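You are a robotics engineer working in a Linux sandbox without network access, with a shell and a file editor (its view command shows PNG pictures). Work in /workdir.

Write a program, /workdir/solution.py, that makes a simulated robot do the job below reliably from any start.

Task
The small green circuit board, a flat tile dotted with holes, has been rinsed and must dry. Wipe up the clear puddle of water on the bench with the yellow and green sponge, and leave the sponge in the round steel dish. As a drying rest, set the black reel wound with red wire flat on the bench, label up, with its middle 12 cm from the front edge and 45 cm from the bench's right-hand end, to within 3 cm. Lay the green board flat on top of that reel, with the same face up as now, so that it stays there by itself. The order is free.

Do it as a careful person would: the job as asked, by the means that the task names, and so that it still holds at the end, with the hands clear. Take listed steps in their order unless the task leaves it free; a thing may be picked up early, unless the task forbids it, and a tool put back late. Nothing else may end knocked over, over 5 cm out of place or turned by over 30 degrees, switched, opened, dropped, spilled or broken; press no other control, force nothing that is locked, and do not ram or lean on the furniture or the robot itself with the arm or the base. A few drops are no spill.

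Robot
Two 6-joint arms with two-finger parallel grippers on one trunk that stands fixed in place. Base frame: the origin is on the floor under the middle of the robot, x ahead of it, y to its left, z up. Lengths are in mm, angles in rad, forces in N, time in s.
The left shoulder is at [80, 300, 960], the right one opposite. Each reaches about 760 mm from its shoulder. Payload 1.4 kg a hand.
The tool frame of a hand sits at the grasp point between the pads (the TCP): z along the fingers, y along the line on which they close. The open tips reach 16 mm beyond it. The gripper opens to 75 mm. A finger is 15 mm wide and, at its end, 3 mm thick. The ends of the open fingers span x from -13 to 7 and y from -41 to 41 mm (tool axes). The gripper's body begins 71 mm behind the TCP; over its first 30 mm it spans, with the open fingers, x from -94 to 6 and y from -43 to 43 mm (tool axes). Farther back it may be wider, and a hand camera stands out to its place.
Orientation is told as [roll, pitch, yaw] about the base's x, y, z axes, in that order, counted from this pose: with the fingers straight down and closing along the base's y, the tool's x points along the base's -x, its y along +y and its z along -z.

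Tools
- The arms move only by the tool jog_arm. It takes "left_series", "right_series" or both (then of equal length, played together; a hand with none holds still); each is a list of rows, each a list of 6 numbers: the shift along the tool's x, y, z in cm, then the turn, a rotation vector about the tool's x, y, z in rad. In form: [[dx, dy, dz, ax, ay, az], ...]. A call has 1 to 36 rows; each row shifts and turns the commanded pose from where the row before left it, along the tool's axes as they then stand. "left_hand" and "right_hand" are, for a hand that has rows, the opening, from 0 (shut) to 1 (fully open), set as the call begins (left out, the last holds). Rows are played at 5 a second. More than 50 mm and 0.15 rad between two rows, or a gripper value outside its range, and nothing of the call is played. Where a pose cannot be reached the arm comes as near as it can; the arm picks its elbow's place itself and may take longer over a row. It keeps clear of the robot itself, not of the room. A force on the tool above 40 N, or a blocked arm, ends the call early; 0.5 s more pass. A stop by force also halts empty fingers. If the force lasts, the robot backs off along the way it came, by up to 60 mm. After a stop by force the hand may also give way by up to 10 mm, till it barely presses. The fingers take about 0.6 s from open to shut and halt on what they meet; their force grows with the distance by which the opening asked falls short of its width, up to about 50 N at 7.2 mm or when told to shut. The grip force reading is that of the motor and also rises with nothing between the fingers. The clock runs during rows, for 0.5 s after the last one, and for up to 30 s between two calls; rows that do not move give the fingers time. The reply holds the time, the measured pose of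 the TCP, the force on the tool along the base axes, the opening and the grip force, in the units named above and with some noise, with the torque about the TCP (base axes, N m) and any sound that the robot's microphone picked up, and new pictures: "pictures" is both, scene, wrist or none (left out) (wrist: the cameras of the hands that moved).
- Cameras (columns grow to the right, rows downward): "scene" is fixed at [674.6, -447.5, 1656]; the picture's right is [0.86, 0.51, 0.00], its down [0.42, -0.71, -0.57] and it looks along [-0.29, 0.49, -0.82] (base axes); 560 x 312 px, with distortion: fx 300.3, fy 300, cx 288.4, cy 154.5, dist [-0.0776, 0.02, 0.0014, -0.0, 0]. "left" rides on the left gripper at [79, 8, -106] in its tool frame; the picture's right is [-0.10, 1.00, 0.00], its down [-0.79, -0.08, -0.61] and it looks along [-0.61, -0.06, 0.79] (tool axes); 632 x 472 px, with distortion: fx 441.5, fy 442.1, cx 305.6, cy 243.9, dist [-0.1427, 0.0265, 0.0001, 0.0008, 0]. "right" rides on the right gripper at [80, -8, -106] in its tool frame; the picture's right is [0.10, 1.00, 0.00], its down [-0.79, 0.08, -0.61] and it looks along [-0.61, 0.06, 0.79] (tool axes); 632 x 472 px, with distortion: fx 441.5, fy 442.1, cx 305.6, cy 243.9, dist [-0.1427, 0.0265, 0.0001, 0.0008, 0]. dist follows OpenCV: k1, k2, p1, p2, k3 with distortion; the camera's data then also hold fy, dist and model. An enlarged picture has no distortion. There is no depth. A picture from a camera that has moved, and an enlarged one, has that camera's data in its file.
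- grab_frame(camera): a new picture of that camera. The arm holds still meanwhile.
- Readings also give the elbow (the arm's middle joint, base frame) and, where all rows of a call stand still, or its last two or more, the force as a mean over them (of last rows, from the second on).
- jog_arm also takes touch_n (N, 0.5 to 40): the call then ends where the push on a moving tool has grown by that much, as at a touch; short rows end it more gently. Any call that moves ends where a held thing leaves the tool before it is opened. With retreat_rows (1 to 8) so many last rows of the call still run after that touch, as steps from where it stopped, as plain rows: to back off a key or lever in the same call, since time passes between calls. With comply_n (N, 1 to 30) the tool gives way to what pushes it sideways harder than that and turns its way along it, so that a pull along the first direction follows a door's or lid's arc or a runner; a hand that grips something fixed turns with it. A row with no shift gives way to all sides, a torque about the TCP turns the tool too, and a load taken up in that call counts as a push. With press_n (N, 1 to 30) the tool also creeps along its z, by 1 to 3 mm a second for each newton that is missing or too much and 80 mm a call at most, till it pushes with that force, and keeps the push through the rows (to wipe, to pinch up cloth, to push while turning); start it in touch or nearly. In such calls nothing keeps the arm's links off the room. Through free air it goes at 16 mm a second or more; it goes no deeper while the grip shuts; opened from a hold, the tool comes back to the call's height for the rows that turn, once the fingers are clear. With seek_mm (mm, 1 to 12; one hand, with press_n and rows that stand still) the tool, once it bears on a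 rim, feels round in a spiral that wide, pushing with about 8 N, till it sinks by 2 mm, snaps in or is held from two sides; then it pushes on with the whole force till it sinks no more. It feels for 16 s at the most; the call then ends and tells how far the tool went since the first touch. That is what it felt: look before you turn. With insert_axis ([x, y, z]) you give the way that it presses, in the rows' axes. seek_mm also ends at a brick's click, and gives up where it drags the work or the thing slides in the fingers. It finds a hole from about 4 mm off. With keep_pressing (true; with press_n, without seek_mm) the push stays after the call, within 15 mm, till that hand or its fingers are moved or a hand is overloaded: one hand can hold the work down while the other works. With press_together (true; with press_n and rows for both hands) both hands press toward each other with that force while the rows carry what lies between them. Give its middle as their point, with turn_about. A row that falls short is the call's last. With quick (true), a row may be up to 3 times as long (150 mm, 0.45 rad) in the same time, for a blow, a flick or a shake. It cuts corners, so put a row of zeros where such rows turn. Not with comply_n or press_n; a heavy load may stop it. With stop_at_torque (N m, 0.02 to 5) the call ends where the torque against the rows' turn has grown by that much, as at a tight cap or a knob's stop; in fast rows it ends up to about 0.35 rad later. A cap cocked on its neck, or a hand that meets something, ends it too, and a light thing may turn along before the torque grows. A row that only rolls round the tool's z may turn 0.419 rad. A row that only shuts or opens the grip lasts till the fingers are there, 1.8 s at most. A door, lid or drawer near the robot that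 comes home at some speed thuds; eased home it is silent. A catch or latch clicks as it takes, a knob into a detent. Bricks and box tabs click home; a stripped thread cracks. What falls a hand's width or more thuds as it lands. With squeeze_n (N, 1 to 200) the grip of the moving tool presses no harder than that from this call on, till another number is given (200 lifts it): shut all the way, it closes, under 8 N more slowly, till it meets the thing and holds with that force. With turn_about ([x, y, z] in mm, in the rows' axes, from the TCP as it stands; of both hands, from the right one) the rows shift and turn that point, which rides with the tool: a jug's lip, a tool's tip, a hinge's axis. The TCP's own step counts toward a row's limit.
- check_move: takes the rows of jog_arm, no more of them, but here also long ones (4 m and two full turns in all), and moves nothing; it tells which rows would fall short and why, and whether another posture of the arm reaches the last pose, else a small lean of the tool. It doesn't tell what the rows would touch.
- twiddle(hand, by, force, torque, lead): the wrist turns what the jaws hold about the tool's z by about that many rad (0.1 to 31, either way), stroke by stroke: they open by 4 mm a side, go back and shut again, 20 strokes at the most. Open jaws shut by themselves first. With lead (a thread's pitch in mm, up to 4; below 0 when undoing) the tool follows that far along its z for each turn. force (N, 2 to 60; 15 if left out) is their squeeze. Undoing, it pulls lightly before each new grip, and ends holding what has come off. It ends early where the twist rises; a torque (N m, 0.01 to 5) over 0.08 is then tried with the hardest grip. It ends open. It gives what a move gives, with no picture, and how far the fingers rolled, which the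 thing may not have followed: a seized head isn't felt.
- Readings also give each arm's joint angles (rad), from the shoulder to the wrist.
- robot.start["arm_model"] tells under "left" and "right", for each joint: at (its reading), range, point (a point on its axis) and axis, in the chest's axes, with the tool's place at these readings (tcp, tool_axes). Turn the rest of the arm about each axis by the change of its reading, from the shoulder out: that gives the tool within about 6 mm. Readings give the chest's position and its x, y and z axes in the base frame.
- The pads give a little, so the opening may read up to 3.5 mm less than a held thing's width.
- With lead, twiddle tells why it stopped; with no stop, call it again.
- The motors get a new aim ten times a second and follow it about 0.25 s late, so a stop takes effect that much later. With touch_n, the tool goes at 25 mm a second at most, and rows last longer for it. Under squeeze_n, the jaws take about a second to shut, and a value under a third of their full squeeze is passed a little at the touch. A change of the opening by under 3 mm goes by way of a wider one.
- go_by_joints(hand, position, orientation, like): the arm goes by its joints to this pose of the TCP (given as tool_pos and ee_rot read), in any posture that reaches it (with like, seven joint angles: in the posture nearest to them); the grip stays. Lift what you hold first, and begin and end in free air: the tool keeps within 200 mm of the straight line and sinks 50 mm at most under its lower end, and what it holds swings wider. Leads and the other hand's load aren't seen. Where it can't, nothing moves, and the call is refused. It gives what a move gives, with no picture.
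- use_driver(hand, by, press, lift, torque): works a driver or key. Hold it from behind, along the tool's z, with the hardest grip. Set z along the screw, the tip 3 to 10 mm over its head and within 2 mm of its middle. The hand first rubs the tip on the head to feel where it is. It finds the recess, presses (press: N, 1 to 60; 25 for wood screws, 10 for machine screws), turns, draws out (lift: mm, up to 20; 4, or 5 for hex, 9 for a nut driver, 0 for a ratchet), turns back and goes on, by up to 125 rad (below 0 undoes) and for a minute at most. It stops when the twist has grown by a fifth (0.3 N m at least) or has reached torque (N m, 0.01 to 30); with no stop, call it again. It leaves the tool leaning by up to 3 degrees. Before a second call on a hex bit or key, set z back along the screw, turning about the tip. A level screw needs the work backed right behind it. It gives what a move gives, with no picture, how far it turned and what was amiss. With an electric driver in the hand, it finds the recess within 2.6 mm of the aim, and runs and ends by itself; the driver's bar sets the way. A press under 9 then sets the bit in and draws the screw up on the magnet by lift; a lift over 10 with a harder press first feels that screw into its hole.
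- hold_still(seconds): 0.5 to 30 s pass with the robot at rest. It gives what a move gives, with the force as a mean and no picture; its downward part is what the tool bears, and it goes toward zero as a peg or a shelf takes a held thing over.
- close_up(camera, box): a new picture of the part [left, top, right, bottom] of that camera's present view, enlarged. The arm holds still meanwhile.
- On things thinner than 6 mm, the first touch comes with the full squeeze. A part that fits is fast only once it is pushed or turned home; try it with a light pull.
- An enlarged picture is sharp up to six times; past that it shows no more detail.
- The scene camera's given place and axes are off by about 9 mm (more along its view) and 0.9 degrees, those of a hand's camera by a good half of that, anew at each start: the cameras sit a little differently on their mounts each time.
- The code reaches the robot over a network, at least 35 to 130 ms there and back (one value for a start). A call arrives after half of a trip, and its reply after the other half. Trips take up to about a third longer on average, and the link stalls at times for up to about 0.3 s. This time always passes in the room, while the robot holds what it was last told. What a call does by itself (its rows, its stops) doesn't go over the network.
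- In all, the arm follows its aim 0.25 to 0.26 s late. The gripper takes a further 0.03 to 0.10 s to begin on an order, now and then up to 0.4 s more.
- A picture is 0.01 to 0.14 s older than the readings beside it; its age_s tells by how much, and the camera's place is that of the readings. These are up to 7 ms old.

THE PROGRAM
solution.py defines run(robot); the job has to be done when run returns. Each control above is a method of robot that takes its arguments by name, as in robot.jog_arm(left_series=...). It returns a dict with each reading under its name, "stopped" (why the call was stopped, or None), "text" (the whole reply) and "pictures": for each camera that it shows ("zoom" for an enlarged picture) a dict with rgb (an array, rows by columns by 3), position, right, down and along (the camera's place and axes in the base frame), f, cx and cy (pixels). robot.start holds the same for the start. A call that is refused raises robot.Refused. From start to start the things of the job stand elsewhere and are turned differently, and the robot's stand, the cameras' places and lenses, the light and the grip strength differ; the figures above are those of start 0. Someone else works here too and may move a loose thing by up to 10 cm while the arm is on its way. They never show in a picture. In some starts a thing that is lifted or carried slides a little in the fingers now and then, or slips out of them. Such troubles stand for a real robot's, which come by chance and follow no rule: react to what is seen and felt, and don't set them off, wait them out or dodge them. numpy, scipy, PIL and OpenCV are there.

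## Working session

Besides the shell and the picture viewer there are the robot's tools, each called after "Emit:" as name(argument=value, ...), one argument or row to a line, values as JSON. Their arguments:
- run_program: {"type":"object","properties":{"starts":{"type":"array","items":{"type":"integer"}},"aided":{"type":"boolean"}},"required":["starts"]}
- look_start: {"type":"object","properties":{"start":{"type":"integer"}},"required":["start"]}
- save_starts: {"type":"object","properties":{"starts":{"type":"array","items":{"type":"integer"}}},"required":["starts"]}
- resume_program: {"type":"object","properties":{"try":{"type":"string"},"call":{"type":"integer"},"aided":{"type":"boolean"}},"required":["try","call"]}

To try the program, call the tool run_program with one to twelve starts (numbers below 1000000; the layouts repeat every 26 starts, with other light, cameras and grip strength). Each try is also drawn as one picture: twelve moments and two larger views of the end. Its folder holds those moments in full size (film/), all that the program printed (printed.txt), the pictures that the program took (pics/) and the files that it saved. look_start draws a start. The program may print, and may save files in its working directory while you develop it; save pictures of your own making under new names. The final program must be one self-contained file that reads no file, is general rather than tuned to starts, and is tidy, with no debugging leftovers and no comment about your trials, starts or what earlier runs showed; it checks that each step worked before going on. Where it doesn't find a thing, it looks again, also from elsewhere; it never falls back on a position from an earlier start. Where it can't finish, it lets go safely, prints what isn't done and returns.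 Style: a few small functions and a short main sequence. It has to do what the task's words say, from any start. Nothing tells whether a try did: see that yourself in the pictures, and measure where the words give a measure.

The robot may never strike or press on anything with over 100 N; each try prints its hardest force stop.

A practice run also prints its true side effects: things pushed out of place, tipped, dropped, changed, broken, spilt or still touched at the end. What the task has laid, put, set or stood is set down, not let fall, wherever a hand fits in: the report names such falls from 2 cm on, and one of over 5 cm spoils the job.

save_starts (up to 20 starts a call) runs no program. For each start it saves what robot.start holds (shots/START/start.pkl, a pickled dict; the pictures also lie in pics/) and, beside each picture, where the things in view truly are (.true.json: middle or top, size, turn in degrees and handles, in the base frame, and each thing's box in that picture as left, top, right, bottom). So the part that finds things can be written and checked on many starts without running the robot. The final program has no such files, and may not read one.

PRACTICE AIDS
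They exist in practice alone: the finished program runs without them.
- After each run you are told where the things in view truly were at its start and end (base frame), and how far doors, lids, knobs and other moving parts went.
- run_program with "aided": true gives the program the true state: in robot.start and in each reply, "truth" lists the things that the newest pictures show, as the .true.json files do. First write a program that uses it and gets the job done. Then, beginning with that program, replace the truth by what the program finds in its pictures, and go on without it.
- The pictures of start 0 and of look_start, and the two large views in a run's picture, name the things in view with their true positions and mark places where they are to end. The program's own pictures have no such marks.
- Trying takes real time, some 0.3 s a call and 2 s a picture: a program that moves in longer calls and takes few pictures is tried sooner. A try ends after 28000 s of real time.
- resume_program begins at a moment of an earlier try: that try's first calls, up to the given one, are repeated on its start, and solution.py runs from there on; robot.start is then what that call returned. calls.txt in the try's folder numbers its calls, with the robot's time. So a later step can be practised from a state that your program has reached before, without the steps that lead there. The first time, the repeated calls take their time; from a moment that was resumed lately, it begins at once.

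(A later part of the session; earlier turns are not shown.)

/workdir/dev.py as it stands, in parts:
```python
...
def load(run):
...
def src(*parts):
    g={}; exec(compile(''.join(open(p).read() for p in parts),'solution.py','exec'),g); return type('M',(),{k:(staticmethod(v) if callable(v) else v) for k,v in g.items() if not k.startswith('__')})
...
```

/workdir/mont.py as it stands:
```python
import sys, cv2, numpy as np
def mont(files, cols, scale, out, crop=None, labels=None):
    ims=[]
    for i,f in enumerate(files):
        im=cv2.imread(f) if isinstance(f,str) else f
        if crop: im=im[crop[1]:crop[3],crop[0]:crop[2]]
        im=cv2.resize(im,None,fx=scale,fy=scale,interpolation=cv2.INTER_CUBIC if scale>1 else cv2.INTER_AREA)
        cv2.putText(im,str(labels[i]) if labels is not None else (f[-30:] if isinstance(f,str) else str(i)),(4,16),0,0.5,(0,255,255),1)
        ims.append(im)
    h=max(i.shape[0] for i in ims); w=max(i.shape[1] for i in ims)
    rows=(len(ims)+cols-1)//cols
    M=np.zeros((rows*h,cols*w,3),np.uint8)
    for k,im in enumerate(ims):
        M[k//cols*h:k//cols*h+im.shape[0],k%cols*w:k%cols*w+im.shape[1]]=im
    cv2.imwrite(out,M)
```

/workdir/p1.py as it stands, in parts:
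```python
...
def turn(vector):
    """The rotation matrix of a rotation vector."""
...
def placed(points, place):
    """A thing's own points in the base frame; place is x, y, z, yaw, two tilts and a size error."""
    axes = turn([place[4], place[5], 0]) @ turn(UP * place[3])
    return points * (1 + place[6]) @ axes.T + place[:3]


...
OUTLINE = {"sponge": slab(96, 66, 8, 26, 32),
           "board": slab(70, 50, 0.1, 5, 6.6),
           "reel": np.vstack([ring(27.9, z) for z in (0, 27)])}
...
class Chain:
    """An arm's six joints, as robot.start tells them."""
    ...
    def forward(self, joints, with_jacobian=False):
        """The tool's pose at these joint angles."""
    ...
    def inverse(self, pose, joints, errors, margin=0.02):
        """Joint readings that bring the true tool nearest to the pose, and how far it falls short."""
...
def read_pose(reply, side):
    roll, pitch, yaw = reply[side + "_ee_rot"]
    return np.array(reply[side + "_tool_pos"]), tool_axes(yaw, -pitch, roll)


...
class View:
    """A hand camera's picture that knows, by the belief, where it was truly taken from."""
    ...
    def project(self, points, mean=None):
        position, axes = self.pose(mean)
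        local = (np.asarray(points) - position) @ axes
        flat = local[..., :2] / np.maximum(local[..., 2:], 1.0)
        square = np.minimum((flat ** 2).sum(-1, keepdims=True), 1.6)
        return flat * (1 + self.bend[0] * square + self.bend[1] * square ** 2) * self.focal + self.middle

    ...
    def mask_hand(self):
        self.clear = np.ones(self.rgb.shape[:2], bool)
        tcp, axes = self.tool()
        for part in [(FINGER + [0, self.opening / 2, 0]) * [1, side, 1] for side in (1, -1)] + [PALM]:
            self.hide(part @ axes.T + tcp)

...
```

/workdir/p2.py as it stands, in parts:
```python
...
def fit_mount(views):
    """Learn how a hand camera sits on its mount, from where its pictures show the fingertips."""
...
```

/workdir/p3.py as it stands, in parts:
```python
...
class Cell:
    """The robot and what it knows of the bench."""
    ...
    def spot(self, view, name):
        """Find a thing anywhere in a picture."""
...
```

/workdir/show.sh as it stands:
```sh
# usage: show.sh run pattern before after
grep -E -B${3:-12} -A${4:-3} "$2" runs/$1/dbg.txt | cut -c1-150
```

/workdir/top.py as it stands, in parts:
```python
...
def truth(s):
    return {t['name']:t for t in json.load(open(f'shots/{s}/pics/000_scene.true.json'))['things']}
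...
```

View /workdir/v/a.png

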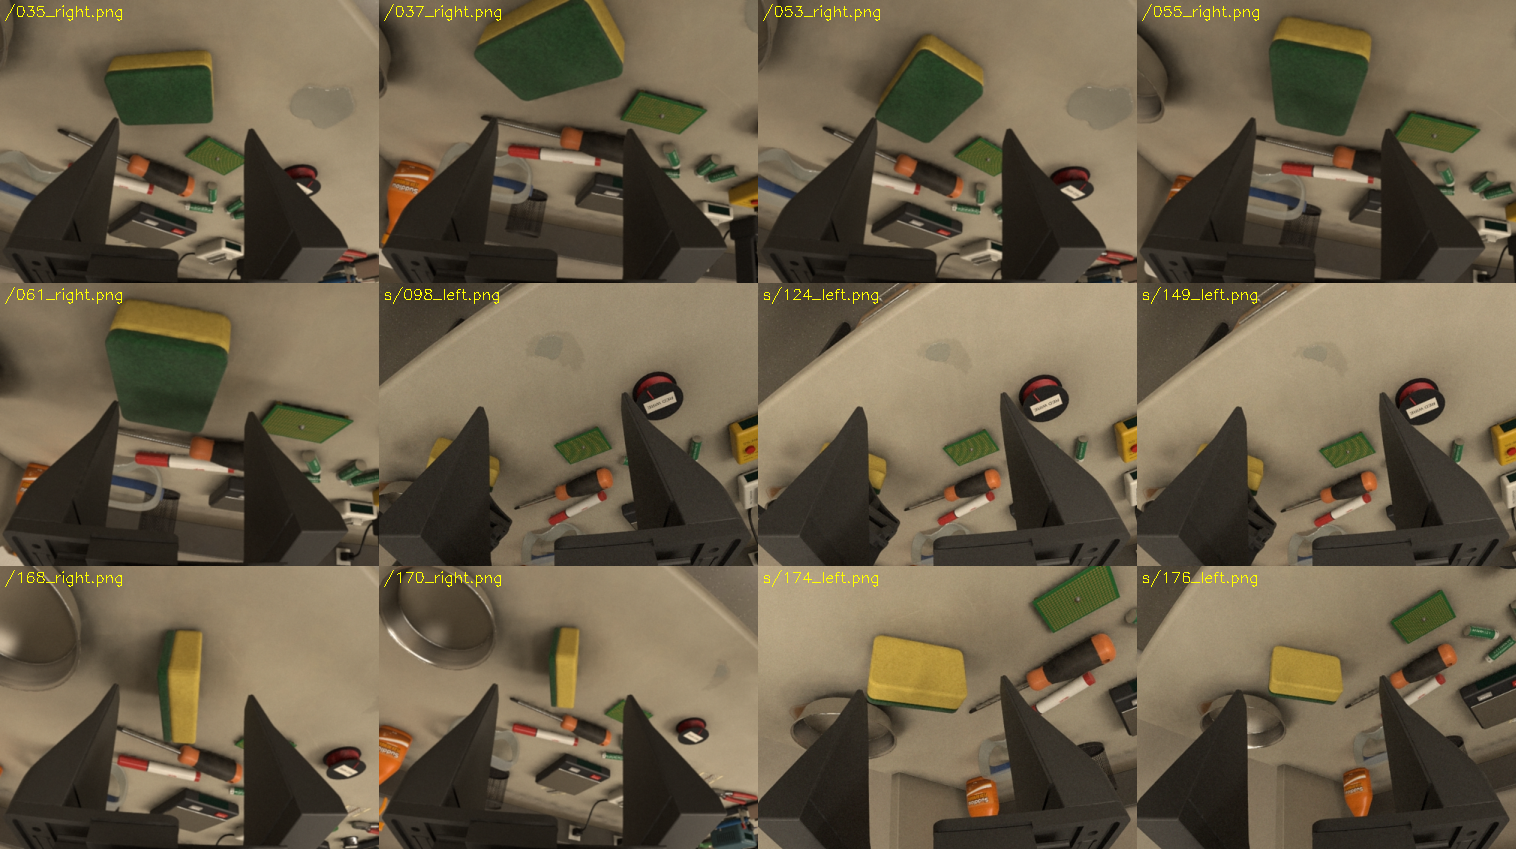

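```bash
cd /workdir && cat >> dev.py <<'E'

class Fake:
    class Refused(Exception): pass
    def __init__(s, start): s.start=start
def cell_views(M,L,count=None):
    """a Cell and the program's views, in order"""
    cell=M.Cell(Fake(L[0][2])); V=[]; last=L[0][2]
    for i,(name,k,r) in enumerate(L):
        if name!='grab_frame': last=r; continue
        side=k['camera']; arm=getattr(cell,side)
        v=M.View(r['pictures'][side],side,last,cell.belief,arm.chain); v.i=i; v.file=r['pictures'][side]['file']; V.append(v)
        if count and len(V)>=count: break
    return cell,V
def true_things(start):
    from top import truth
    T=truth(start%26); 
    return {k:np.array(T[n]['centre']) for k,n in dict(board='green practice board',reel='red wire reel',sponge='sponge',dish='steel parts dish').items()}
E
cat > t9.py <<'E'
from dev import *
M=src('p1.py','p2.py','p3.py')
ims=[]
for run,k in (('011_start53',None),('011_start61',None),('011_start60',None)):
    L=load(run); cell,V=cell_views(M,L,8)
    for vs in (V[:4],V[4:]):
        print(M.fit_mount(vs)); [v.mask_hand() for v in vs]
    n=0
    for v in V:
        for name in ('board','sponge','reel'):
            if cell.spot(v,name):
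                if n<4:
                    im=v.rgb[...,::-1].astype(np.uint8).copy()
                    px=v.project(M.placed(M.OUTLINE[name],cell.belief['seen']))
                    cv2.polylines(im,[cv2.convexHull(px.astype(np.int32))],True,(0,0,255),1); ims.append(im); print(run,v.i,name,cell.belief['seen'].round(2))
                n+=1
mont(ims,4,0.7,'v/a.png')
E
python t9.py
```

```text
True
True
011_start53 7 board [643.07  61.4  860.    -0.12  -0.     0.    -0.  ]
011_start53 9 board [597.4   63.62 888.24   1.51  -0.02  -0.14   0.  ]
011_start53 9 reel [564.19 185.2  860.22   0.    -0.    -0.     0.02]
011_start53 11 board [588.77  52.98 875.92   1.54  -0.07  -0.1   -0.  ]
True
True
011_start61 7 board [604.69  76.34 859.98  -0.07  -0.     0.    -0.  ]
011_start61 9 board [554.9   69.   888.85   1.58  -0.01  -0.16   0.  ]
011_start61 9 reel [515.61 187.21 860.18  -0.    -0.    -0.     0.02]
011_start61 11 board [540.92  53.49 878.77   1.6   -0.07  -0.14  -0.  ]
True
True
011_start60 7 board [564.51  75.68 860.     1.51   0.    -0.     0.  ]
011_start60 7 sponge [498.86 -43.31 859.98   2.25   0.     0.    -0.01]
011_start60 7 reel [535.96 199.74 859.84  -0.     0.     0.    -0.02]
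011_start60 9 board [572.68  76.79 860.25   1.54  -0.    -0.     0.  ]
```

View /workdir/v/a.png

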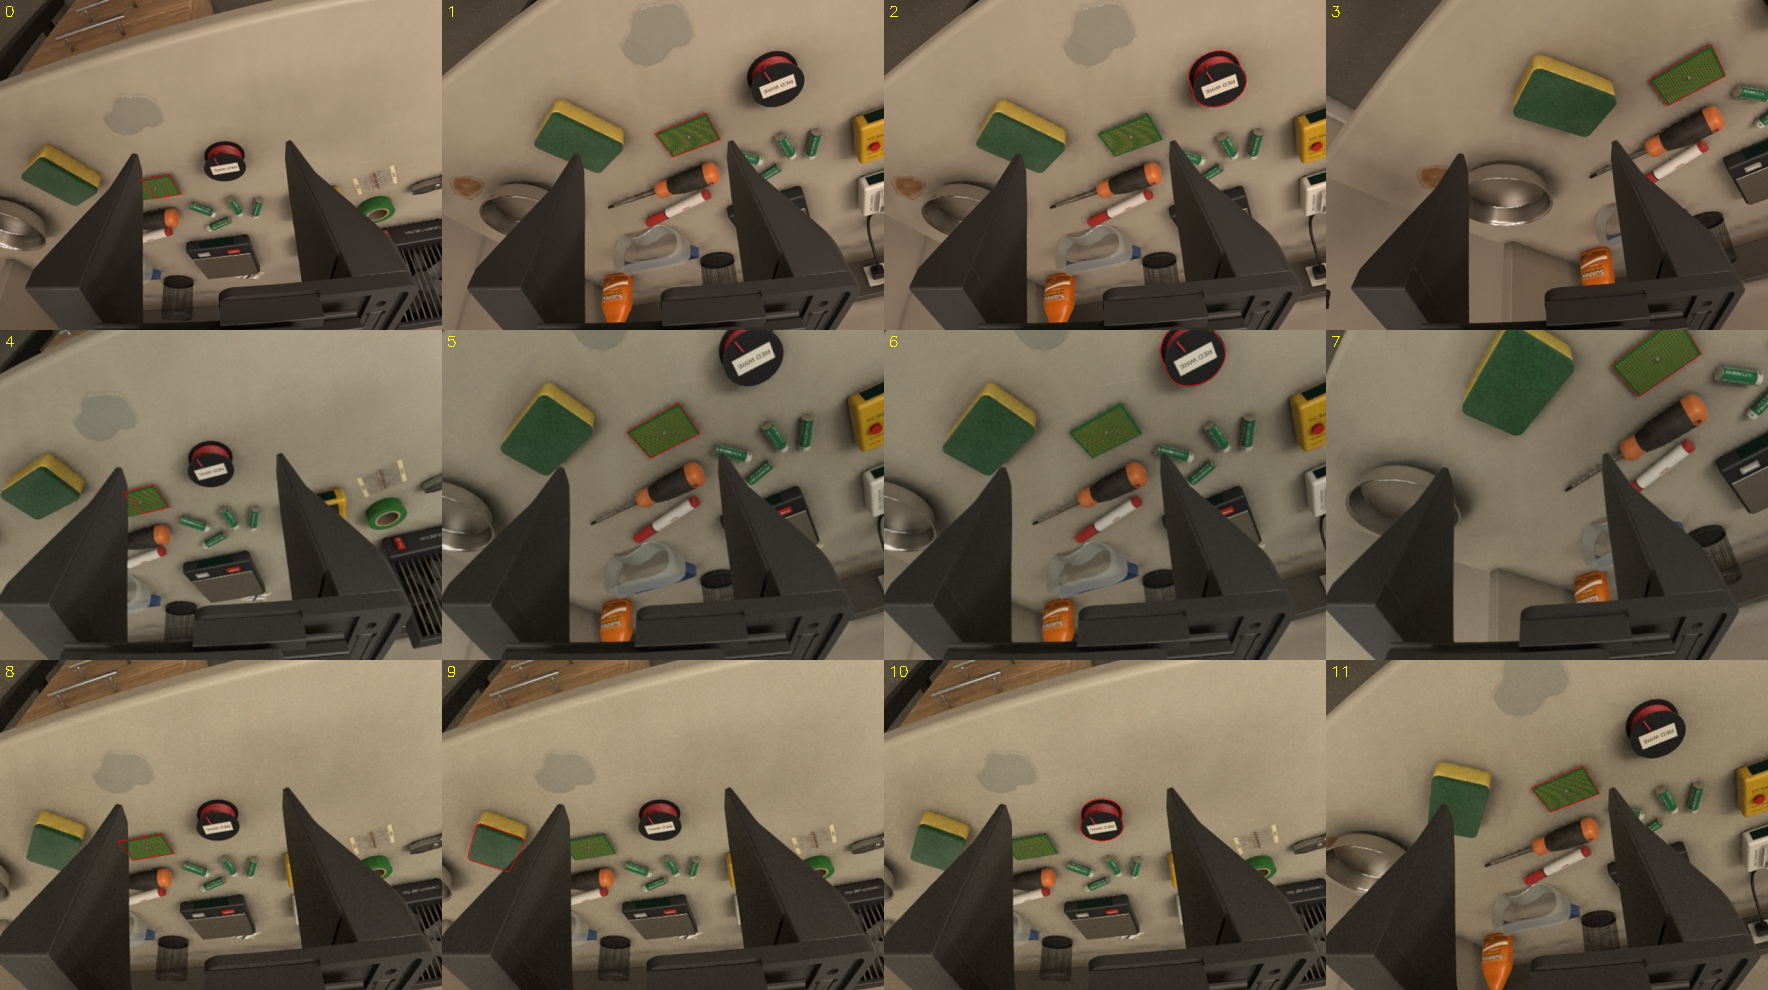

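```bash
cd /workdir && sed -n '1,/SURVEY/p' runs/011_start60/dbg.txt | grep -E "share|spot" | grep -v None | cut -c1-120 | sed 's/  */ /g' | grep -B1 "spot" | grep -v "^--" | grep share; echo; echo "shares of adopted fits after the survey:"; for r in runs/010_* runs/011_*; do [ $r = runs/011_start60 ] && continue; sed -n '/SURVEY/,$p' $r/dbg.txt | grep -B1 "spot .* \[" | grep share | awk -v r=$r '$5<0.95 {print r, $1,$2,$3,$5,$7,$9,$11}'; done
```

```text
20 board left share 0.94 strain 0.4 vis 61 rms 0.10 [564.57 76.128 860.004 1.509 0. -0. 0. ]
20 sponge left share 0.33 strain 7.2 vis 90 rms 0.67 [706.995 135.312 859.91 2.995 0. 0.002 -0.023]
20 reel left share 1.00 strain 6.5 vis 90 rms 0.27 [536.068 199.863 859.846 -0. 0.001 0.002 -0.018]
20 board left share 1.00 strain 2.8 vis 90 rms 0.12 [573.082 76.207 860.167 1.538 -0.001 -0.001 0.003]
20 sponge left share 1.00 strain 1.3 vis 65 rms 0.14 [510.177 -42.214 859.96 2.274 -0.001 -0.001 -0.01 ]
20 reel left share 0.99 strain 3.2 vis 90 rms 0.24 [535.925 200.905 859.878 -0. -0. 0.002 -0.014]
20 board left share 1.00 strain 4.2 vis 90 rms 0.12 [575.819 75.541 860.289 1.55 -0.001 0. 0.005]
20 sponge left share 1.00 strain 4.8 vis 90 rms 0.13 [513.234 -42.586 859.98 2.283 -0.005 -0.002 -0.005]
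20 board right share 0.49 strain 0.0 vis 90 rms 0.15 [550.878 9.579 882.016 2.303 0.014 0.01 -0. ]
20 sponge right share 0.48 strain 5.3 vis 67 rms 0.76 [711.745 176.116 871.613 1.849 -0.114 -0.175 0.003]
20 board right share 0.72 strain 3.5 vis 56 rms 0.14 [530.881 37.616 884.732 0.694 0.139 -0.123 0. ]
20 sponge right share 1.00 strain 2.6 vis 73 rms 0.03 [533.19 3.764 875.16 2.279 0.095 -0.07 0.008]
20 board right share 1.00 strain 2.6 vis 90 rms 0.14 [572.766 126.458 886.324 1.539 0.133 -0.052 0. ]
20 sponge right share 1.00 strain 2.7 vis 90 rms 0.10 [512.278 10.205 865.467 2.279 0.123 -0.043 -0.007]

shares of adopted fits after the survey:
runs/010_start52 33 sponge right 0.92 0.6 90 0.07
runs/010_start54 132 board left 0.92 1.3 90 0.06
runs/010_start54 144 board left 0.92 0.0 76 0.08
runs/010_start59 30 sponge right 0.91 6.6 90 0.07
runs/010_start59 33 sponge right 0.86 0.0 90 0.07
runs/010_start74 174 board left 0.94 1.8 90 0.06
runs/011_start53 30 sponge right 0.94 0.6 90 0.08
runs/011_start61 83 reel left 0.93 6.7 72 0.15
runs/011_start63 131 board left 0.94 1.5 90 0.02
runs/011_start64 124 board left 0.92 2.9 88 0.07
runs/011_start65 35 sponge right 0.93 0.7 90 0.07
runs/011_start65 136 board left 0.94 0.2 90 0.01
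runs/011_start65 148 board left 0.93 0.2 75 0.00
```

```bash
cd /workdir && grep -v "share" runs/011_start60/dbg.txt | sed -n '/still wet/,/DOWN reel/p' | grep -v "spot sponge None\|settle" | cut -c1-150 | head -50; grep -n "limit" runs/011_start60/calls.txt | cut -c1-200; python - <<'E'
from dev import *
L=load('011_start60')
for i,(n,k,r) in enumerate(L):
    if r.get('stopped'):
        for j in (i-2,i-1,i):
            n,k,r=L[j]; print(j,n,{a:(np.shape(b) if isinstance(b,list) else b) for a,b in k.items()}, r.get('right_tool_pos'), r.get('right_ee_rot'), r.get('right_force'), r.get('right_joint angles'))
E
```

```text
123 TROUBLE the bench is still wet
123 CARRY sponge 20
134 DOWN sponge [3.8 0.5 9.9] [-4.8 -2.3  6.8]
135 grip 75.0 74.6 0.1
174 TROUBLE the sponge is not to be seen
174 PLAN sponge right 29 20
177 TROUBLE the sponge is not where it was
205 spot sponge [625.06 255.25 860.75   1.63   0.15  -0.13  -0.02]
205 TROUBLE the sponge lies where no hand can take it
208 TROUBLE stopped in row 2 (right hand): the force on the tool passed its limit at 40 N (the readings are from after the stop); the commanded pose i
208 TROUBLE the sponge lies where no hand can take it
209 TROUBLE stopped in row 2 (right hand): the force on the tool passed its limit at 40 N (the readings are from after the stop); the commanded pose i
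209 TROUBLE the sponge lies where no hand can take it
211 spot sponge [648.18 233.73 861.12   1.62   0.22  -0.14  -0.01]
211 TROUBLE the sponge lies where no hand can take it
215 spot sponge [657.38 232.61 863.08   1.59   0.19  -0.16  -0.02]
215 TROUBLE the sponge lies where no hand can take it
217 spot sponge [659.59 235.06 861.49   1.58   0.19  -0.17  -0.02]
220 spot board [572.77  83.23 860.     1.55  -0.    -0.    -0.  ]
220 spot reel [533.64 203.67 859.92  -0.     0.     0.    -0.01]
220 REEL OFF [ 63.70472214 164.07708516  -0.07787224  -0.00001303]
220 PLAN reel left -12 20
222 spot reel [534.47 205.26 859.95  -0.     0.     0.    -0.  ]
225 spot reel [533.72 205.   859.81  -0.     0.     0.    -0.  ]
229 AT reel [-0.69966752  0.68021304  0.71045288] [0.9 0.2 3.4]
230 grip 0 53.2 12.0
230 CARRY reel 20
238 DOWN reel [ 2.1 -1.3  2.5] [ 4.  -2.3  5.7]
206 jog_arm {'right_series': (10, 6)} [462.0, 73.9, 1016.6] [-0.058, -0.6, 0.687] [-6.0, -5.8, -4.3] [0.777, 0.902, 0.0, 0.429, 1.216, 1.679, 0.073]
207 grab_frame {'camera': 'right'} None None None None
208 jog_arm {'right_series': (2, 6)} [456.9, 68.2, 992.6] [-0.066, -0.525, 0.691] [7.7, 7.6, 4.2] [0.775, 0.913, 0.0, 0.487, 1.222, 1.679, 0.073]
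207 grab_frame {'camera': 'right'} None None None None
208 jog_arm {'right_series': (2, 6)} [456.9, 68.2, 992.6] [-0.066, -0.525, 0.691] [7.7, 7.6, 4.2] [0.775, 0.913, 0.0, 0.487, 1.222, 1.679, 0.073]
209 jog_arm {'right_series': (2, 6)} [457.5, 66.1, 989.5] [-0.071, -0.515, 0.691] [-3.1, -3.0, -4.9] [0.773, 0.925, 0.0, 0.473, 1.236, 1.682, 0.072]
```

```bash
cd /workdir && for r in 011_start55 011_start61 011_start63 011_start64 011_start65; do echo == $r; sh show.sh $r TROUBLE 7 0 | sed 's/  */ /g' | cut -c1-110; done
```

```text
== 011_start55
115 PLAN board left 0 20
117 board left share 1.00 strain 3.9 vis 90 rms 0.08 [569.553 141.135 859.752 1.563 -0. -0.002 -0.003]
117 spot board [570.79 141.89 859.63 1.57 -0. -0. -0. ]
118 settle [-1.6 0.5 4. ] [0.1 0.1 0.2] [ 8.2 -2.6 2.4]
119 settle [-0.6 0.1 2.5] [ 0.1 -0.1 0.1] [-0.5 0.3 -0.1]
120 settle [-0.6 1. 1.9] [ 0.1 -0.1 -0. ] [-5.3 1.7 -0.3]
121 spot board None
121 TROUBLE the board is not where it was
== 011_start61
121 board left share 1.00 strain 5.0 vis 90 rms 0.08 [524.137 91.652 860.19 1.648 -0.002 -0.003 0.001]
121 spot board [524.23 91.71 860.17 1.65 -0. -0. 0. ]
122 settle [-0.4 -0.3 -0. ] [ 0. -0.2 -0. ] [ 5.4 -3.1 -0.1]
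123 settle [-0.4 -1.2 11.4] [-0.4 -0.9 0.1] [-5.9 2.5 -0.9]
124 settle [ 1.1 -2.1 5. ] [-0.5 -0.7 -0.2] [-0.6 -0.7 2.6]
125 settle [ 1. -1.9 4.4] [-0.2 -0.6 -0.1] [-4.6 1.1 3.1]
125 AT board [ 0.79512578 -1.9603358 4.36238782] [-4.6 1.1 3.1]
125 TROUBLE a finger has come down on the board
--
141 settle [-0.7 -0.1 -4.6] [ 0.2 0.5 -0.1] [ 3.9 -1.3 0.6]
142 settle [-0.7 0.2 -4.3] [ 0.3 0.5 -0.1] [ 3.6 -1.7 0.1]
143 settle [-0.6 0.4 -3.2] [ 0.1 0.4 -0.1] [-0.5 0.9 -1.4]
144 settle [-0.8 -1.5 10.2] [-0.3 -0.7 0. ] [-1.2 1. -0.2]
145 settle [ 2.1 -1.7 7.3] [-0.5 -1.2 0.1] [0.1 0.2 2.8]
146 settle [ 2.1 -0.9 6.5] [-0.3 -0.8 -0.3] [-7.6 2.6 0.4]
146 AT board [ 2.06603257 -1.02354807 6.52072107] [-7.6 2.6 0.4]
146 TROUBLE a finger has come down on the board
== 011_start63
80 REEL OFF [ 63.3705061 184.23130491 0.00230555 -0.00000377]
80 PLAN reel left -16 20
82 reel left share 1.00 strain 2.2 vis 90 rms 0.07 [534.022 159.957 859.965 -0. 0.001 0.002 -0.002]
82 spot reel [534.17 159.85 859.87 -0. 0. 0. -0. ]
83 settle [ 0.4 -1.4 -2. ] [0.1 0.2 0.1] [-2.5 0.8 0.6]
84 settle [ 0.5 -0.6 -1.8] [0.2 0.1 0.1] [ 1.8 -1.1 1. ]
85 spot reel None
85 TROUBLE the reel is not where it was
--
137 AT board [ 0.58446331 -0.9100753 0.93215267] [-5.8 4.1 -0.7]
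138 grip 0 69.2 14.9
138 CARRY board 40
141 settle [-1.2 0.4 1.2] [ 0.1 -0.1 -0.1] [ 4.5 -3.8 0.8]
142 board left share 1.00 strain 0.0 vis 74 rms 0.01 [468.621 -23.168 900.071 0.895 0.004 -0.003 -0. ]
142 spot board [468.62 -23.17 900.07 0.89 0. -0. -0. ]
142 spot reel None
142 TROUBLE the reel is not where it was
--
206 settle [ 0.5 0.4 -4.2] [ 0.3 0.5 -0.1] [ 3.9 -4.2 1.2]
207 settle [-0.9 0.4 -2.5] [ 0.2 0.2 -0.2] [ 7. -5.2 0.4]
208 settle [-1.2 0.9 -2.4] [ 0.2 0.2 -0.2] [-0.8 0.5 -3.2]
209 settle [ 1.3 -1.6 5. ] [-0.4 -0.5 0.2] [ 7.7 -6. 2. ]
210 settle [0.3 0.6 5.2] [-0.4 -0.4 0.3] [-9.3 7.4 -2.8]
211 settle [ 0.4 -0.5 5.4] [-0.5 -0.6 -0. ] [-1.8 1.7 -0.2]
211 DOWN board [ 0.4 -0.5 4.4] [-1.8 1.7 -0.2]
211 TROUBLE the board does not come down
== 011_start64
131 grip 0 69.2 13.0
131 CARRY board 40
133 settle [0.3 1.3 0.6] [0.1 0.2 0.2] [ 6.6 -5. 1.1]
135 settle [-0.2 0.5 -2.6] [ 0.1 0.1 -0.1] [ 5.1 -3.2 -0.7]
136 board left share 0.96 strain 0.2 vis 77 rms 0.07 [476.556 -30.117 895.394 0.871 -0.026 -0.013 -0. ]
136 spot board [476.56 -30.12 895.39 0.87 -0.03 -0.01 -0. ]
136 spot reel None
136 TROUBLE the reel is not where it was
== 011_start65
116 settle [-1.2 3.1 -8. ] [0.3 0.9 0. ] [ 5.6 -2.8 -0.2]
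117 settle [-2.5 1.9 -0.6] [ 0.1 0.5 -0.2] [ 6. -3.1 -0.4]
118 settle [-0.4 0.5 2.3] [-0.1 -0. 0.1] [-2.1 0.4 -1.2]
119 settle [-0.2 -1.3 11.8] [-0.5 -0.9 0.2] [-5.3 2.3 -0.3]
120 settle [ 1.8 -1.5 6.6] [-0.3 -1.1 -0.1] [-8.7 3.7 2.1]
121 settle [ 1.9 -1. 6. ] [-0.3 -0.8 -0.1] [-6.3 1.9 1.9]
121 AT board [ 1.93212147 -1.00429531 6.00661174] [-6.3 1.9 1.9]
121 TROUBLE a finger has come down on the board
--
143 AT board [1.36565878 0.09809748 1.31620224] [-5.7 2.1 -0.5]
144 grip 0 69.4 10.5
144 CARRY board 40
147 settle [-1.8 0.3 -1.5] [ 0.1 0.3 -0.1] [ 2.1 -0.8 -2.4]
148 board left share 0.93 strain 0.2 vis 75 rms 0.00 [477.534 19.772 896.894 0.977 -0.032 -0.019 -0. ]
148 spot board [477.53 19.77 896.89 0.98 -0.03 -0.02 -0. ]
148 spot reel None
148 TROUBLE the reel is not where it was
```

```bash
cd /workdir && python - <<'E'
from dev import *
f=[]
for run,i in (('011_start63',142),('011_start64',136),('011_start65',148),('011_start55',121),('011_start63',85),('010_start52',82)):
    L=load(run); f.append(L[i][2]['pictures']['left']['file'])
mont(f,3,0.7,'v/a.png')
E
```

```text
(no output)
```

View /workdir/v/a.png

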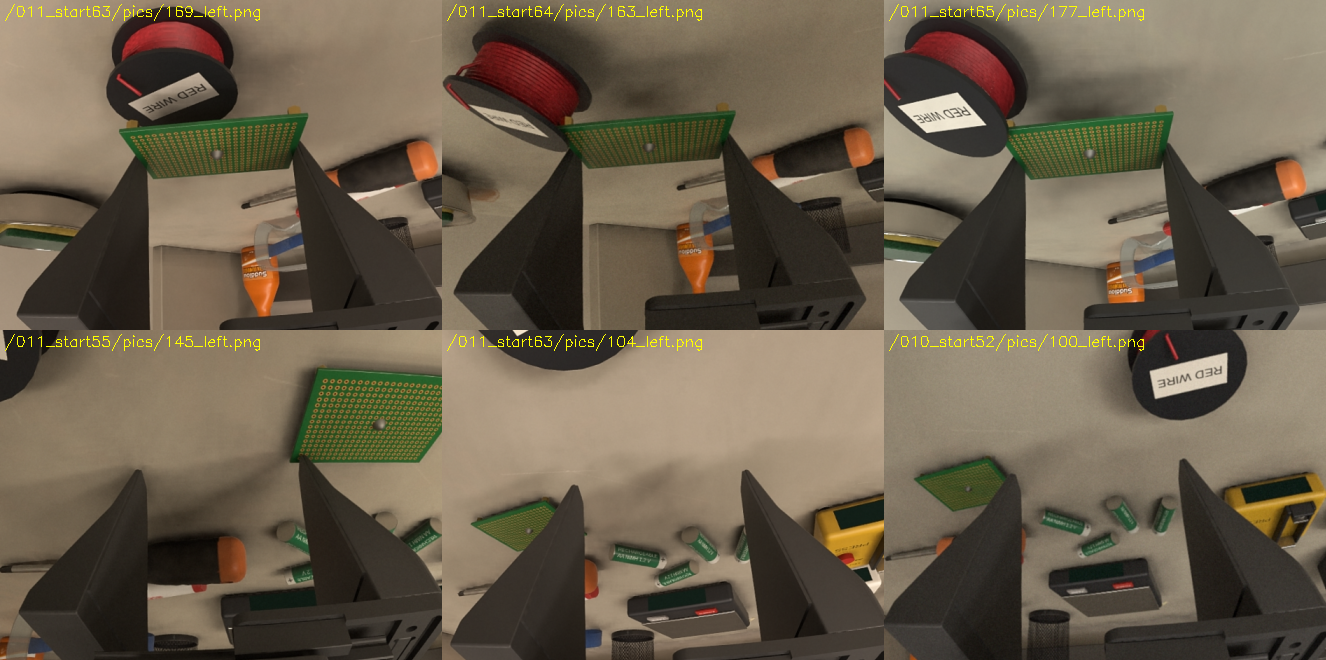

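```bash
cd /workdir && python - <<'E'
from dev import *
for run,i in (('011_start63',142),('011_start64',136),('011_start65',148),('011_start57',None),('011_start62',None)):
    L=load(run)
    if i is None: i=[j for j,(n,k,r) in enumerate(L) if k.get('left_hand')==0][-1]+6
    print(run)
    for j in range(i-5,i):
        n,k,r=L[j]
        if n=='jog_arm': print('  ',j,len(k['left_series']),r['left_tool_pos'],r['left_force'],r['left_joint angles'], r['text'].count('sound'))
E
grep -h "" runs/011_start64/calls.txt | sed -n 160,164p | cut -c1-250
```

```text
011_start63
   137 3 [572.3, 34.0, 884.9] [-5.8, 4.1, -0.7] [0.513, 0.979, 0.0, 0.808, 0.836, 1.813, 0.494] 0
   138 7 [572.4, 34.1, 884.9] [-5.3, 3.2, 0.8] [0.513, 0.981, 0.0, 0.806, 0.836, 1.813, 0.494] 0
   139 4 [574.3, 33.7, 921.7] [-8.6, 4.1, -1.2] [0.511, 1.033, 0.0, 0.56, 1.03, 1.813, 0.494] 0
   140 13 [469.1, -25.8, 911.8] [3.1, -3.1, 0.2] [0.668, 0.686, 0.0, 1.218, 0.703, 1.574, 0.063] 0
   141 3 [465.4, -30.3, 925.1] [4.5, -3.8, 0.8] [0.681, 0.649, 0.0, 1.236, 0.691, 1.576, 0.061] 0
011_start64
   131 7 [577.0, 44.6, 872.0] [0.6, -0.4, -0.5] [0.506, 1.035, 0.0, 0.747, 0.874, 1.855, 0.473] 0
   132 4 [575.4, 47.2, 900.0] [7.7, -5.1, 1.5] [0.504, 1.08, 0.0, 0.545, 1.049, 1.855, 0.471] 0
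   133 3 [577.3, 45.9, 911.9] [6.6, -5.0, 1.1] [0.504, 1.103, 0.0, 0.457, 1.101, 1.855, 0.473] 0
   134 13 [475.7, -19.5, 904.9] [2.7, -1.1, -0.7] [0.653, 0.696, 0.0, 1.227, 0.686, 1.578, 0.047] 0
   135 2 [475.4, -20.3, 906.8] [5.1, -3.2, -0.7] [0.653, 0.693, 0.0, 1.227, 0.684, 1.566, 0.038] 0
011_start65
   143 2 [574.5, 96.6, 875.4] [-5.7, 2.1, -0.5] [0.401, 0.984, 0.0, 0.803, 0.93, 1.744, 0.351] 0
   144 7 [574.6, 96.1, 875.4] [-6.8, 2.8, -0.2] [0.401, 0.986, 0.0, 0.801, 0.93, 1.744, 0.353] 0
   145 4 [573.0, 96.9, 903.0] [-6.1, 3.3, -1.1] [0.401, 1.016, 0.0, 0.632, 1.082, 1.744, 0.353] 0
   146 12 [482.1, 29.6, 892.7] [4.5, -2.5, -1.1] [0.564, 0.703, 0.0, 1.234, 0.775, 1.546, -0.017] 0
   147 3 [479.1, 26.9, 905.0] [2.1, -0.8, -2.4] [0.567, 0.672, 0.0, 1.244, 0.775, 1.534, -0.023] 0
011_start57
   122 4 [521.0, 91.7, 908.3] [-5.5, 2.9, -1.2] [0.45, 0.942, 0.0, 0.724, 1.216, 1.751, 0.403] 0
   123 2 [521.8, 91.0, 911.6] [-5.0, 2.6, -1.6] [0.45, 0.944, 0.0, 0.709, 1.225, 1.751, 0.403] 0
   124 2 [521.6, 90.5, 911.4] [3.8, -2.5, -0.3] [0.45, 0.934, 0.0, 0.73, 1.21, 1.751, 0.403] 0
   125 12 [427.8, 31.9, 916.8] [4.8, -3.3, 1.4] [0.646, 0.613, 0.0, 1.267, 0.953, 1.611, -0.009] 0
011_start62
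   125 4 [520.7, 91.1, 911.8] [-5.3, 1.9, -0.9] [0.442, 0.866, 0.0, 0.855, 1.117, 1.724, 0.407] 0
   126 2 [522.0, 89.4, 915.4] [-5.7, 3.4, -0.8] [0.443, 0.869, 0.0, 0.834, 1.127, 1.724, 0.407] 0
   127 12 [425.5, 30.6, 912.0] [4.4, -3.0, 0.2] [0.642, 0.595, 0.0, 1.314, 0.906, 1.593, 0.017] 0
   128 2 [423.4, 30.6, 918.8] [4.0, -3.7, 0.7] [0.641, 0.572, 0.0, 1.328, 0.904, 1.583, 0.012] 0
160 246.3 s jog_arm
161 247.3 s jog_arm
162 247.4 s grab_frame
163 248.6 s jog_arm
164 249.6 s jog_arm
```

```bash
cd /workdir && cat > an4.py <<'E'
from dev import *
import sys,pickle
M=src('p1.py')
def series(run,side):
    L=pickle.load(open(f'runs/{run}/log.pkl','rb')); ch=M.Chain(L[0][2],side); ch.range[2,0]=0.0
    p,A=M.read_pose(L[0][2],side); q=np.array(L[0][2][side+'_joint angles'])[ch.used]; out=[]; qc=q.copy(); lastq=q
    for i,(n,k,r) in enumerate(L):
        if n!='jog_arm' or side+'_series' not in k: continue
        if 'press_n' in k or r['stopped'] or 'out of reach' in r['text']: break
        prev=None
        rows=np.array(k[side+'_series']); poses=[]
        for row in rows:
            p=p+A@row[:3]*10; A=A@M.turn(row[3:]); poses.append((p,A))
        q=np.array(r[side+'_joint angles'])[ch.used]
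        # model offset at this posture
        rp=M.read_pose(r,side); fp=ch.forward(q)
        tgt=(p-rp[0]+fp[0], A@rp[1].T@fp[1])
        qc,err=ch.inverse(tgt,q,np.zeros(15),-0.2)
        J=ch.forward(q,True)[2]
        out.append(dict(i=i,q=q,e=qc-q,dq=q-lastq,n=len(rows),J=J,err=err)); lastq=q
    return out
if __name__=='__main__':
    runs=sorted(glob.glob('runs/01[01]_*'))
    for run in runs:
      for side in ('left','right'):
        S=series(run[5:],side)
        if len(S)<20: continue
        line=f'{run[5:]} {side[0]} n={len(S):3d} '
        for j in range(6):
            use=[s for s in S if abs(s['dq'][j])>0.004 and s['err']<0.5 and s['n']<16]
            if len(use)<8: line+=' |      -      '; continue
            X=np.array([[np.sign(s['dq'][j]),1,s['J'][2,j]/500] for s in use]); y=np.array([s['e'][j] for s in use])
            c=np.linalg.lstsq(X,y,rcond=None)[0]
            line+=' | %5.1f +-%4.1f'%(c[0]*1000,np.median(np.abs(y-X@c))*1480)
        print(line)
E
python an4.py
```

```text
010_start52 l n= 69  |   3.0 +- 1.4 |   9.8 +- 4.4 |   6.5 +- 5.0 |   4.6 +- 4.9 |   1.3 +- 4.5 |   3.9 +- 2.5
010_start52 r n= 23  |   1.5 +- 1.6 |   8.6 +- 2.3 |   5.5 +- 2.6 |   3.3 +- 3.2 |   2.7 +- 1.9 |      -      
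010_start54 l n= 68  |   2.8 +- 3.0 |  10.3 +- 6.5 |   5.1 +-11.7 |   4.9 +- 8.8 |   1.8 +- 4.9 |   4.8 +- 4.4
010_start54 r n= 37  |   3.1 +- 1.4 |  12.7 +-10.7 |   3.2 +-17.2 |  -4.3 +- 9.1 |   2.7 +- 3.1 |   2.8 +- 4.1
010_start59 l n=100  |   3.6 +- 2.0 |   9.4 +- 6.4 |   9.5 +- 7.4 |   5.4 +- 6.5 |   1.9 +- 2.6 |   3.7 +- 3.2
010_start59 r n= 25  |   3.8 +- 1.5 |  10.6 +- 5.1 |   3.1 +- 9.2 |   9.2 +- 7.9 |   4.8 +- 3.3 |   3.2 +- 4.3
010_start74 l n=111  |   3.5 +- 3.8 |   9.8 +- 9.6 |   8.5 +-13.5 |   5.7 +-10.7 |   1.7 +- 4.5 |   5.3 +- 5.0
010_start74 r n= 34  |   3.6 +- 2.3 |   2.9 +- 8.8 |   0.4 +-18.8 |   5.6 +-10.2 |   4.3 +- 2.4 |   2.0 +- 2.6
011_start53 l n= 63  |   2.6 +- 2.9 |  10.4 +- 9.7 |   9.8 +-12.3 |   3.8 +- 7.4 |   2.8 +- 3.6 |   4.2 +- 2.9
011_start53 r n= 25  |   5.4 +- 5.3 |   8.3 +- 9.9 |   4.0 +- 6.1 |   4.2 +- 5.5 |      -       |   1.0 +- 3.7
011_start55 l n= 37  |   1.8 +- 2.5 |  10.0 +- 3.5 |   5.6 +- 5.6 |  -1.0 +-21.6 |   2.6 +- 3.1 |   1.2 +- 1.4
011_start55 r n= 23  |   2.4 +- 0.9 |  11.9 +-10.0 |  20.2 +-15.5 |  11.6 +- 6.1 |   2.8 +- 3.0 |   3.6 +- 3.5
011_start56 l n= 59  |   3.8 +- 2.7 |   8.7 +- 8.2 |   3.4 +-10.7 |   3.4 +- 5.5 |   1.1 +- 4.0 |   3.7 +- 3.1
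011_start56 r n= 25  |   2.6 +- 2.1 |  12.7 +- 7.6 |   2.2 +- 4.5 |   0.6 +- 3.6 |      -       |   2.7 +- 4.9
011_start57 l n= 64  |   1.8 +- 2.3 |   9.9 +- 5.1 |   7.6 +- 7.2 |   4.7 +- 4.9 |   1.4 +- 3.1 |   3.1 +- 2.3
011_start57 r n= 21  |   3.3 +- 1.6 |  12.3 +- 6.2 |   2.5 +- 7.7 |   2.0 +- 4.8 |   1.9 +- 1.1 |   5.1 +- 1.7
011_start58 l n= 64  |   1.8 +- 3.2 |  11.4 +- 6.3 |   6.0 +- 6.1 |   2.8 +- 4.4 |   0.7 +- 5.3 |   4.7 +- 4.3
011_start58 r n= 28  |   3.2 +- 1.6 |   8.1 +- 6.9 |  -0.7 +-12.9 |   0.7 +- 4.4 |   5.3 +- 3.0 |   2.4 +- 2.5
011_start60 l n= 97  |   2.9 +- 3.0 |  11.0 +- 8.2 |   8.2 +-10.9 |   5.2 +- 9.2 |   0.4 +- 4.4 |   2.3 +- 4.3
011_start60 r n= 40  |   3.6 +- 2.7 |  10.1 +-11.1 |   5.1 +-10.5 |   0.2 +- 9.0 |  -2.7 +- 9.6 |   2.7 +- 3.8
011_start61 l n= 90  |   3.1 +- 3.1 |  12.2 +- 6.5 |   7.4 +- 9.5 |   2.8 +- 5.8 |   2.6 +- 2.5 |   3.4 +- 3.6
011_start61 r n= 24  |   4.3 +- 1.3 |   3.8 +- 6.2 |   2.0 +-10.6 |   0.6 +- 5.4 |   4.4 +- 2.2 |      -      
011_start62 l n= 64  |   2.0 +- 3.1 |  10.4 +- 5.5 |   7.5 +- 8.2 |   4.2 +- 4.3 |   2.9 +- 5.2 |   3.3 +- 2.8
011_start62 r n= 24  |   3.8 +- 3.2 |   8.7 +- 5.7 |   5.9 +-10.8 |   3.4 +- 6.4 |   5.7 +- 2.0 |  -1.2 +- 1.7
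011_start63 l n=155  |   3.0 +- 3.3 |  10.1 +- 9.0 |   7.7 +-11.6 |   6.6 +- 8.8 |   2.0 +- 2.9 |   3.3 +- 4.5
011_start63 r n= 23  |   3.9 +- 1.6 |   8.9 +- 4.8 |   5.6 +- 8.3 |   3.9 +- 6.0 |   3.1 +- 2.1 |   2.4 +- 3.3
011_start64 l n=127  |   3.7 +- 3.0 |   9.2 +- 6.8 |   1.3 +-10.7 |   1.3 +- 8.2 |   1.2 +- 4.3 |   5.3 +- 3.6
011_start64 r n= 24  |   2.4 +- 2.4 |   9.7 +- 4.1 |   2.1 +- 8.3 |   3.2 +- 5.2 |   2.8 +- 1.9 |   4.4 +- 3.5
011_start65 l n=129  |   3.0 +- 2.2 |   8.3 +- 8.6 |   5.5 +- 9.0 |   1.3 +- 6.6 |   1.8 +- 5.4 |   5.3 +- 1.8
011_start65 r n= 24  |   1.9 +- 2.9 |   9.3 +- 5.0 |   3.4 +- 9.8 |   3.2 +- 6.8 |      -       |   2.7 +- 2.9
```

```bash
cd /workdir && cat > an5.py <<'E'
from an4 import *
D={}
for run in sorted(glob.glob('runs/01[01]_*')):
    for side in ('left','right'): D[run[5:],side]=series(run[5:],side)
pickle.dump(D,open('series.pkl','wb'))
def errs(S,j,d):
    s=0; out=[]
    for a,b in zip(S,S[1:]):
        dc=b['dq'][j]+b['e'][j]-a['e'][j]; t=s+dc; pred=t-np.clip(t,-d,d)
        if b['n']<=5 and a['err']<.5 and b['err']<.5: out.append(pred-b['dq'][j])
        s=np.clip(t-b['dq'][j],-d,d) if abs(b['dq'][j])<0.003 else d*np.sign(b['dq'][j])
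    return out
for j in range(6):
    print(j,' '.join('%g:%.1f'%(d,1000*np.mean(np.abs(np.concatenate([errs(S,j,d/1000) for S in D.values() if len(S)>3])))) for d in (0,1,2,3,4,5,6,7,8,10,12,14)))
for key,S in D.items():
    if key[1]=='left': print(key,[min(np.arange(0,16,.5),key=lambda d:np.mean(np.abs(errs(S,j,d/1000)))) .item() for j in range(6)])
E
python an5.py
```

```text
0 0:1.6 1:1.4 2:1.3 3:1.3 4:1.4 5:1.5 6:1.7 7:1.8 8:1.9 10:2.2 12:2.4 14:2.7
1 0:7.9 1:7.4 2:6.9 3:6.6 4:6.2 5:5.9 6:5.7 7:5.4 8:5.2 10:5.0 12:4.8 14:4.8
2 0:9.2 1:8.8 2:8.6 3:8.4 4:8.2 5:8.2 6:8.1 7:8.2 8:8.2 10:8.5 12:8.8 14:9.2
3 0:7.0 1:6.7 2:6.5 3:6.5 4:6.6 5:6.7 6:6.9 7:7.1 8:7.3 10:7.8 12:8.4 14:8.9
4 0:2.2 1:1.9 2:1.8 3:1.8 4:1.9 5:1.9 6:2.0 7:2.1 8:2.2 10:2.3 12:2.3 14:2.4
5 0:2.2 1:1.8 2:1.7 3:1.6 4:1.6 5:1.7 6:1.7 7:1.8 8:1.8 10:1.9 12:2.0 14:2.0
('010_start52', 'left') [3.0, 11.0, 8.0, 5.5, 1.5, 5.5]
('010_start54', 'left') [1.0, 12.5, 5.0, 4.0, 2.5, 4.0]
('010_start59', 'left') [2.0, 12.5, 12.5, 5.5, 1.5, 5.0]
('010_start74', 'left') [2.5, 15.5, 2.5, 4.0, 1.5, 3.5]
('011_start53', 'left') [0.5, 15.5, 9.5, 1.5, 5.0, 5.5]
('011_start55', 'left') [0.5, 11.0, 5.0, 2.0, 3.5, 1.0]
('011_start56', 'left') [3.0, 14.5, 8.0, 3.5, 1.0, 5.5]
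('011_start57', 'left') [1.0, 15.0, 4.5, 2.0, 1.0, 3.5]
('011_start58', 'left') [1.5, 13.0, 7.5, 1.5, 1.0, 3.0]
('011_start60', 'left') [5.0, 11.0, 2.5, 5.5, 1.0, 4.0]
('011_start61', 'left') [2.5, 15.5, 9.0, 1.5, 4.5, 2.0]
('011_start62', 'left') [0.5, 14.0, 11.0, 2.5, 2.5, 7.5]
('011_start63', 'left') [1.5, 10.0, 6.5, 5.0, 3.0, 2.0]
('011_start64', 'left') [3.0, 11.0, 4.0, 2.5, 3.0, 4.0]
('011_start65', 'left') [3.5, 14.0, 3.0, 0.5, 2.5, 4.5]
```

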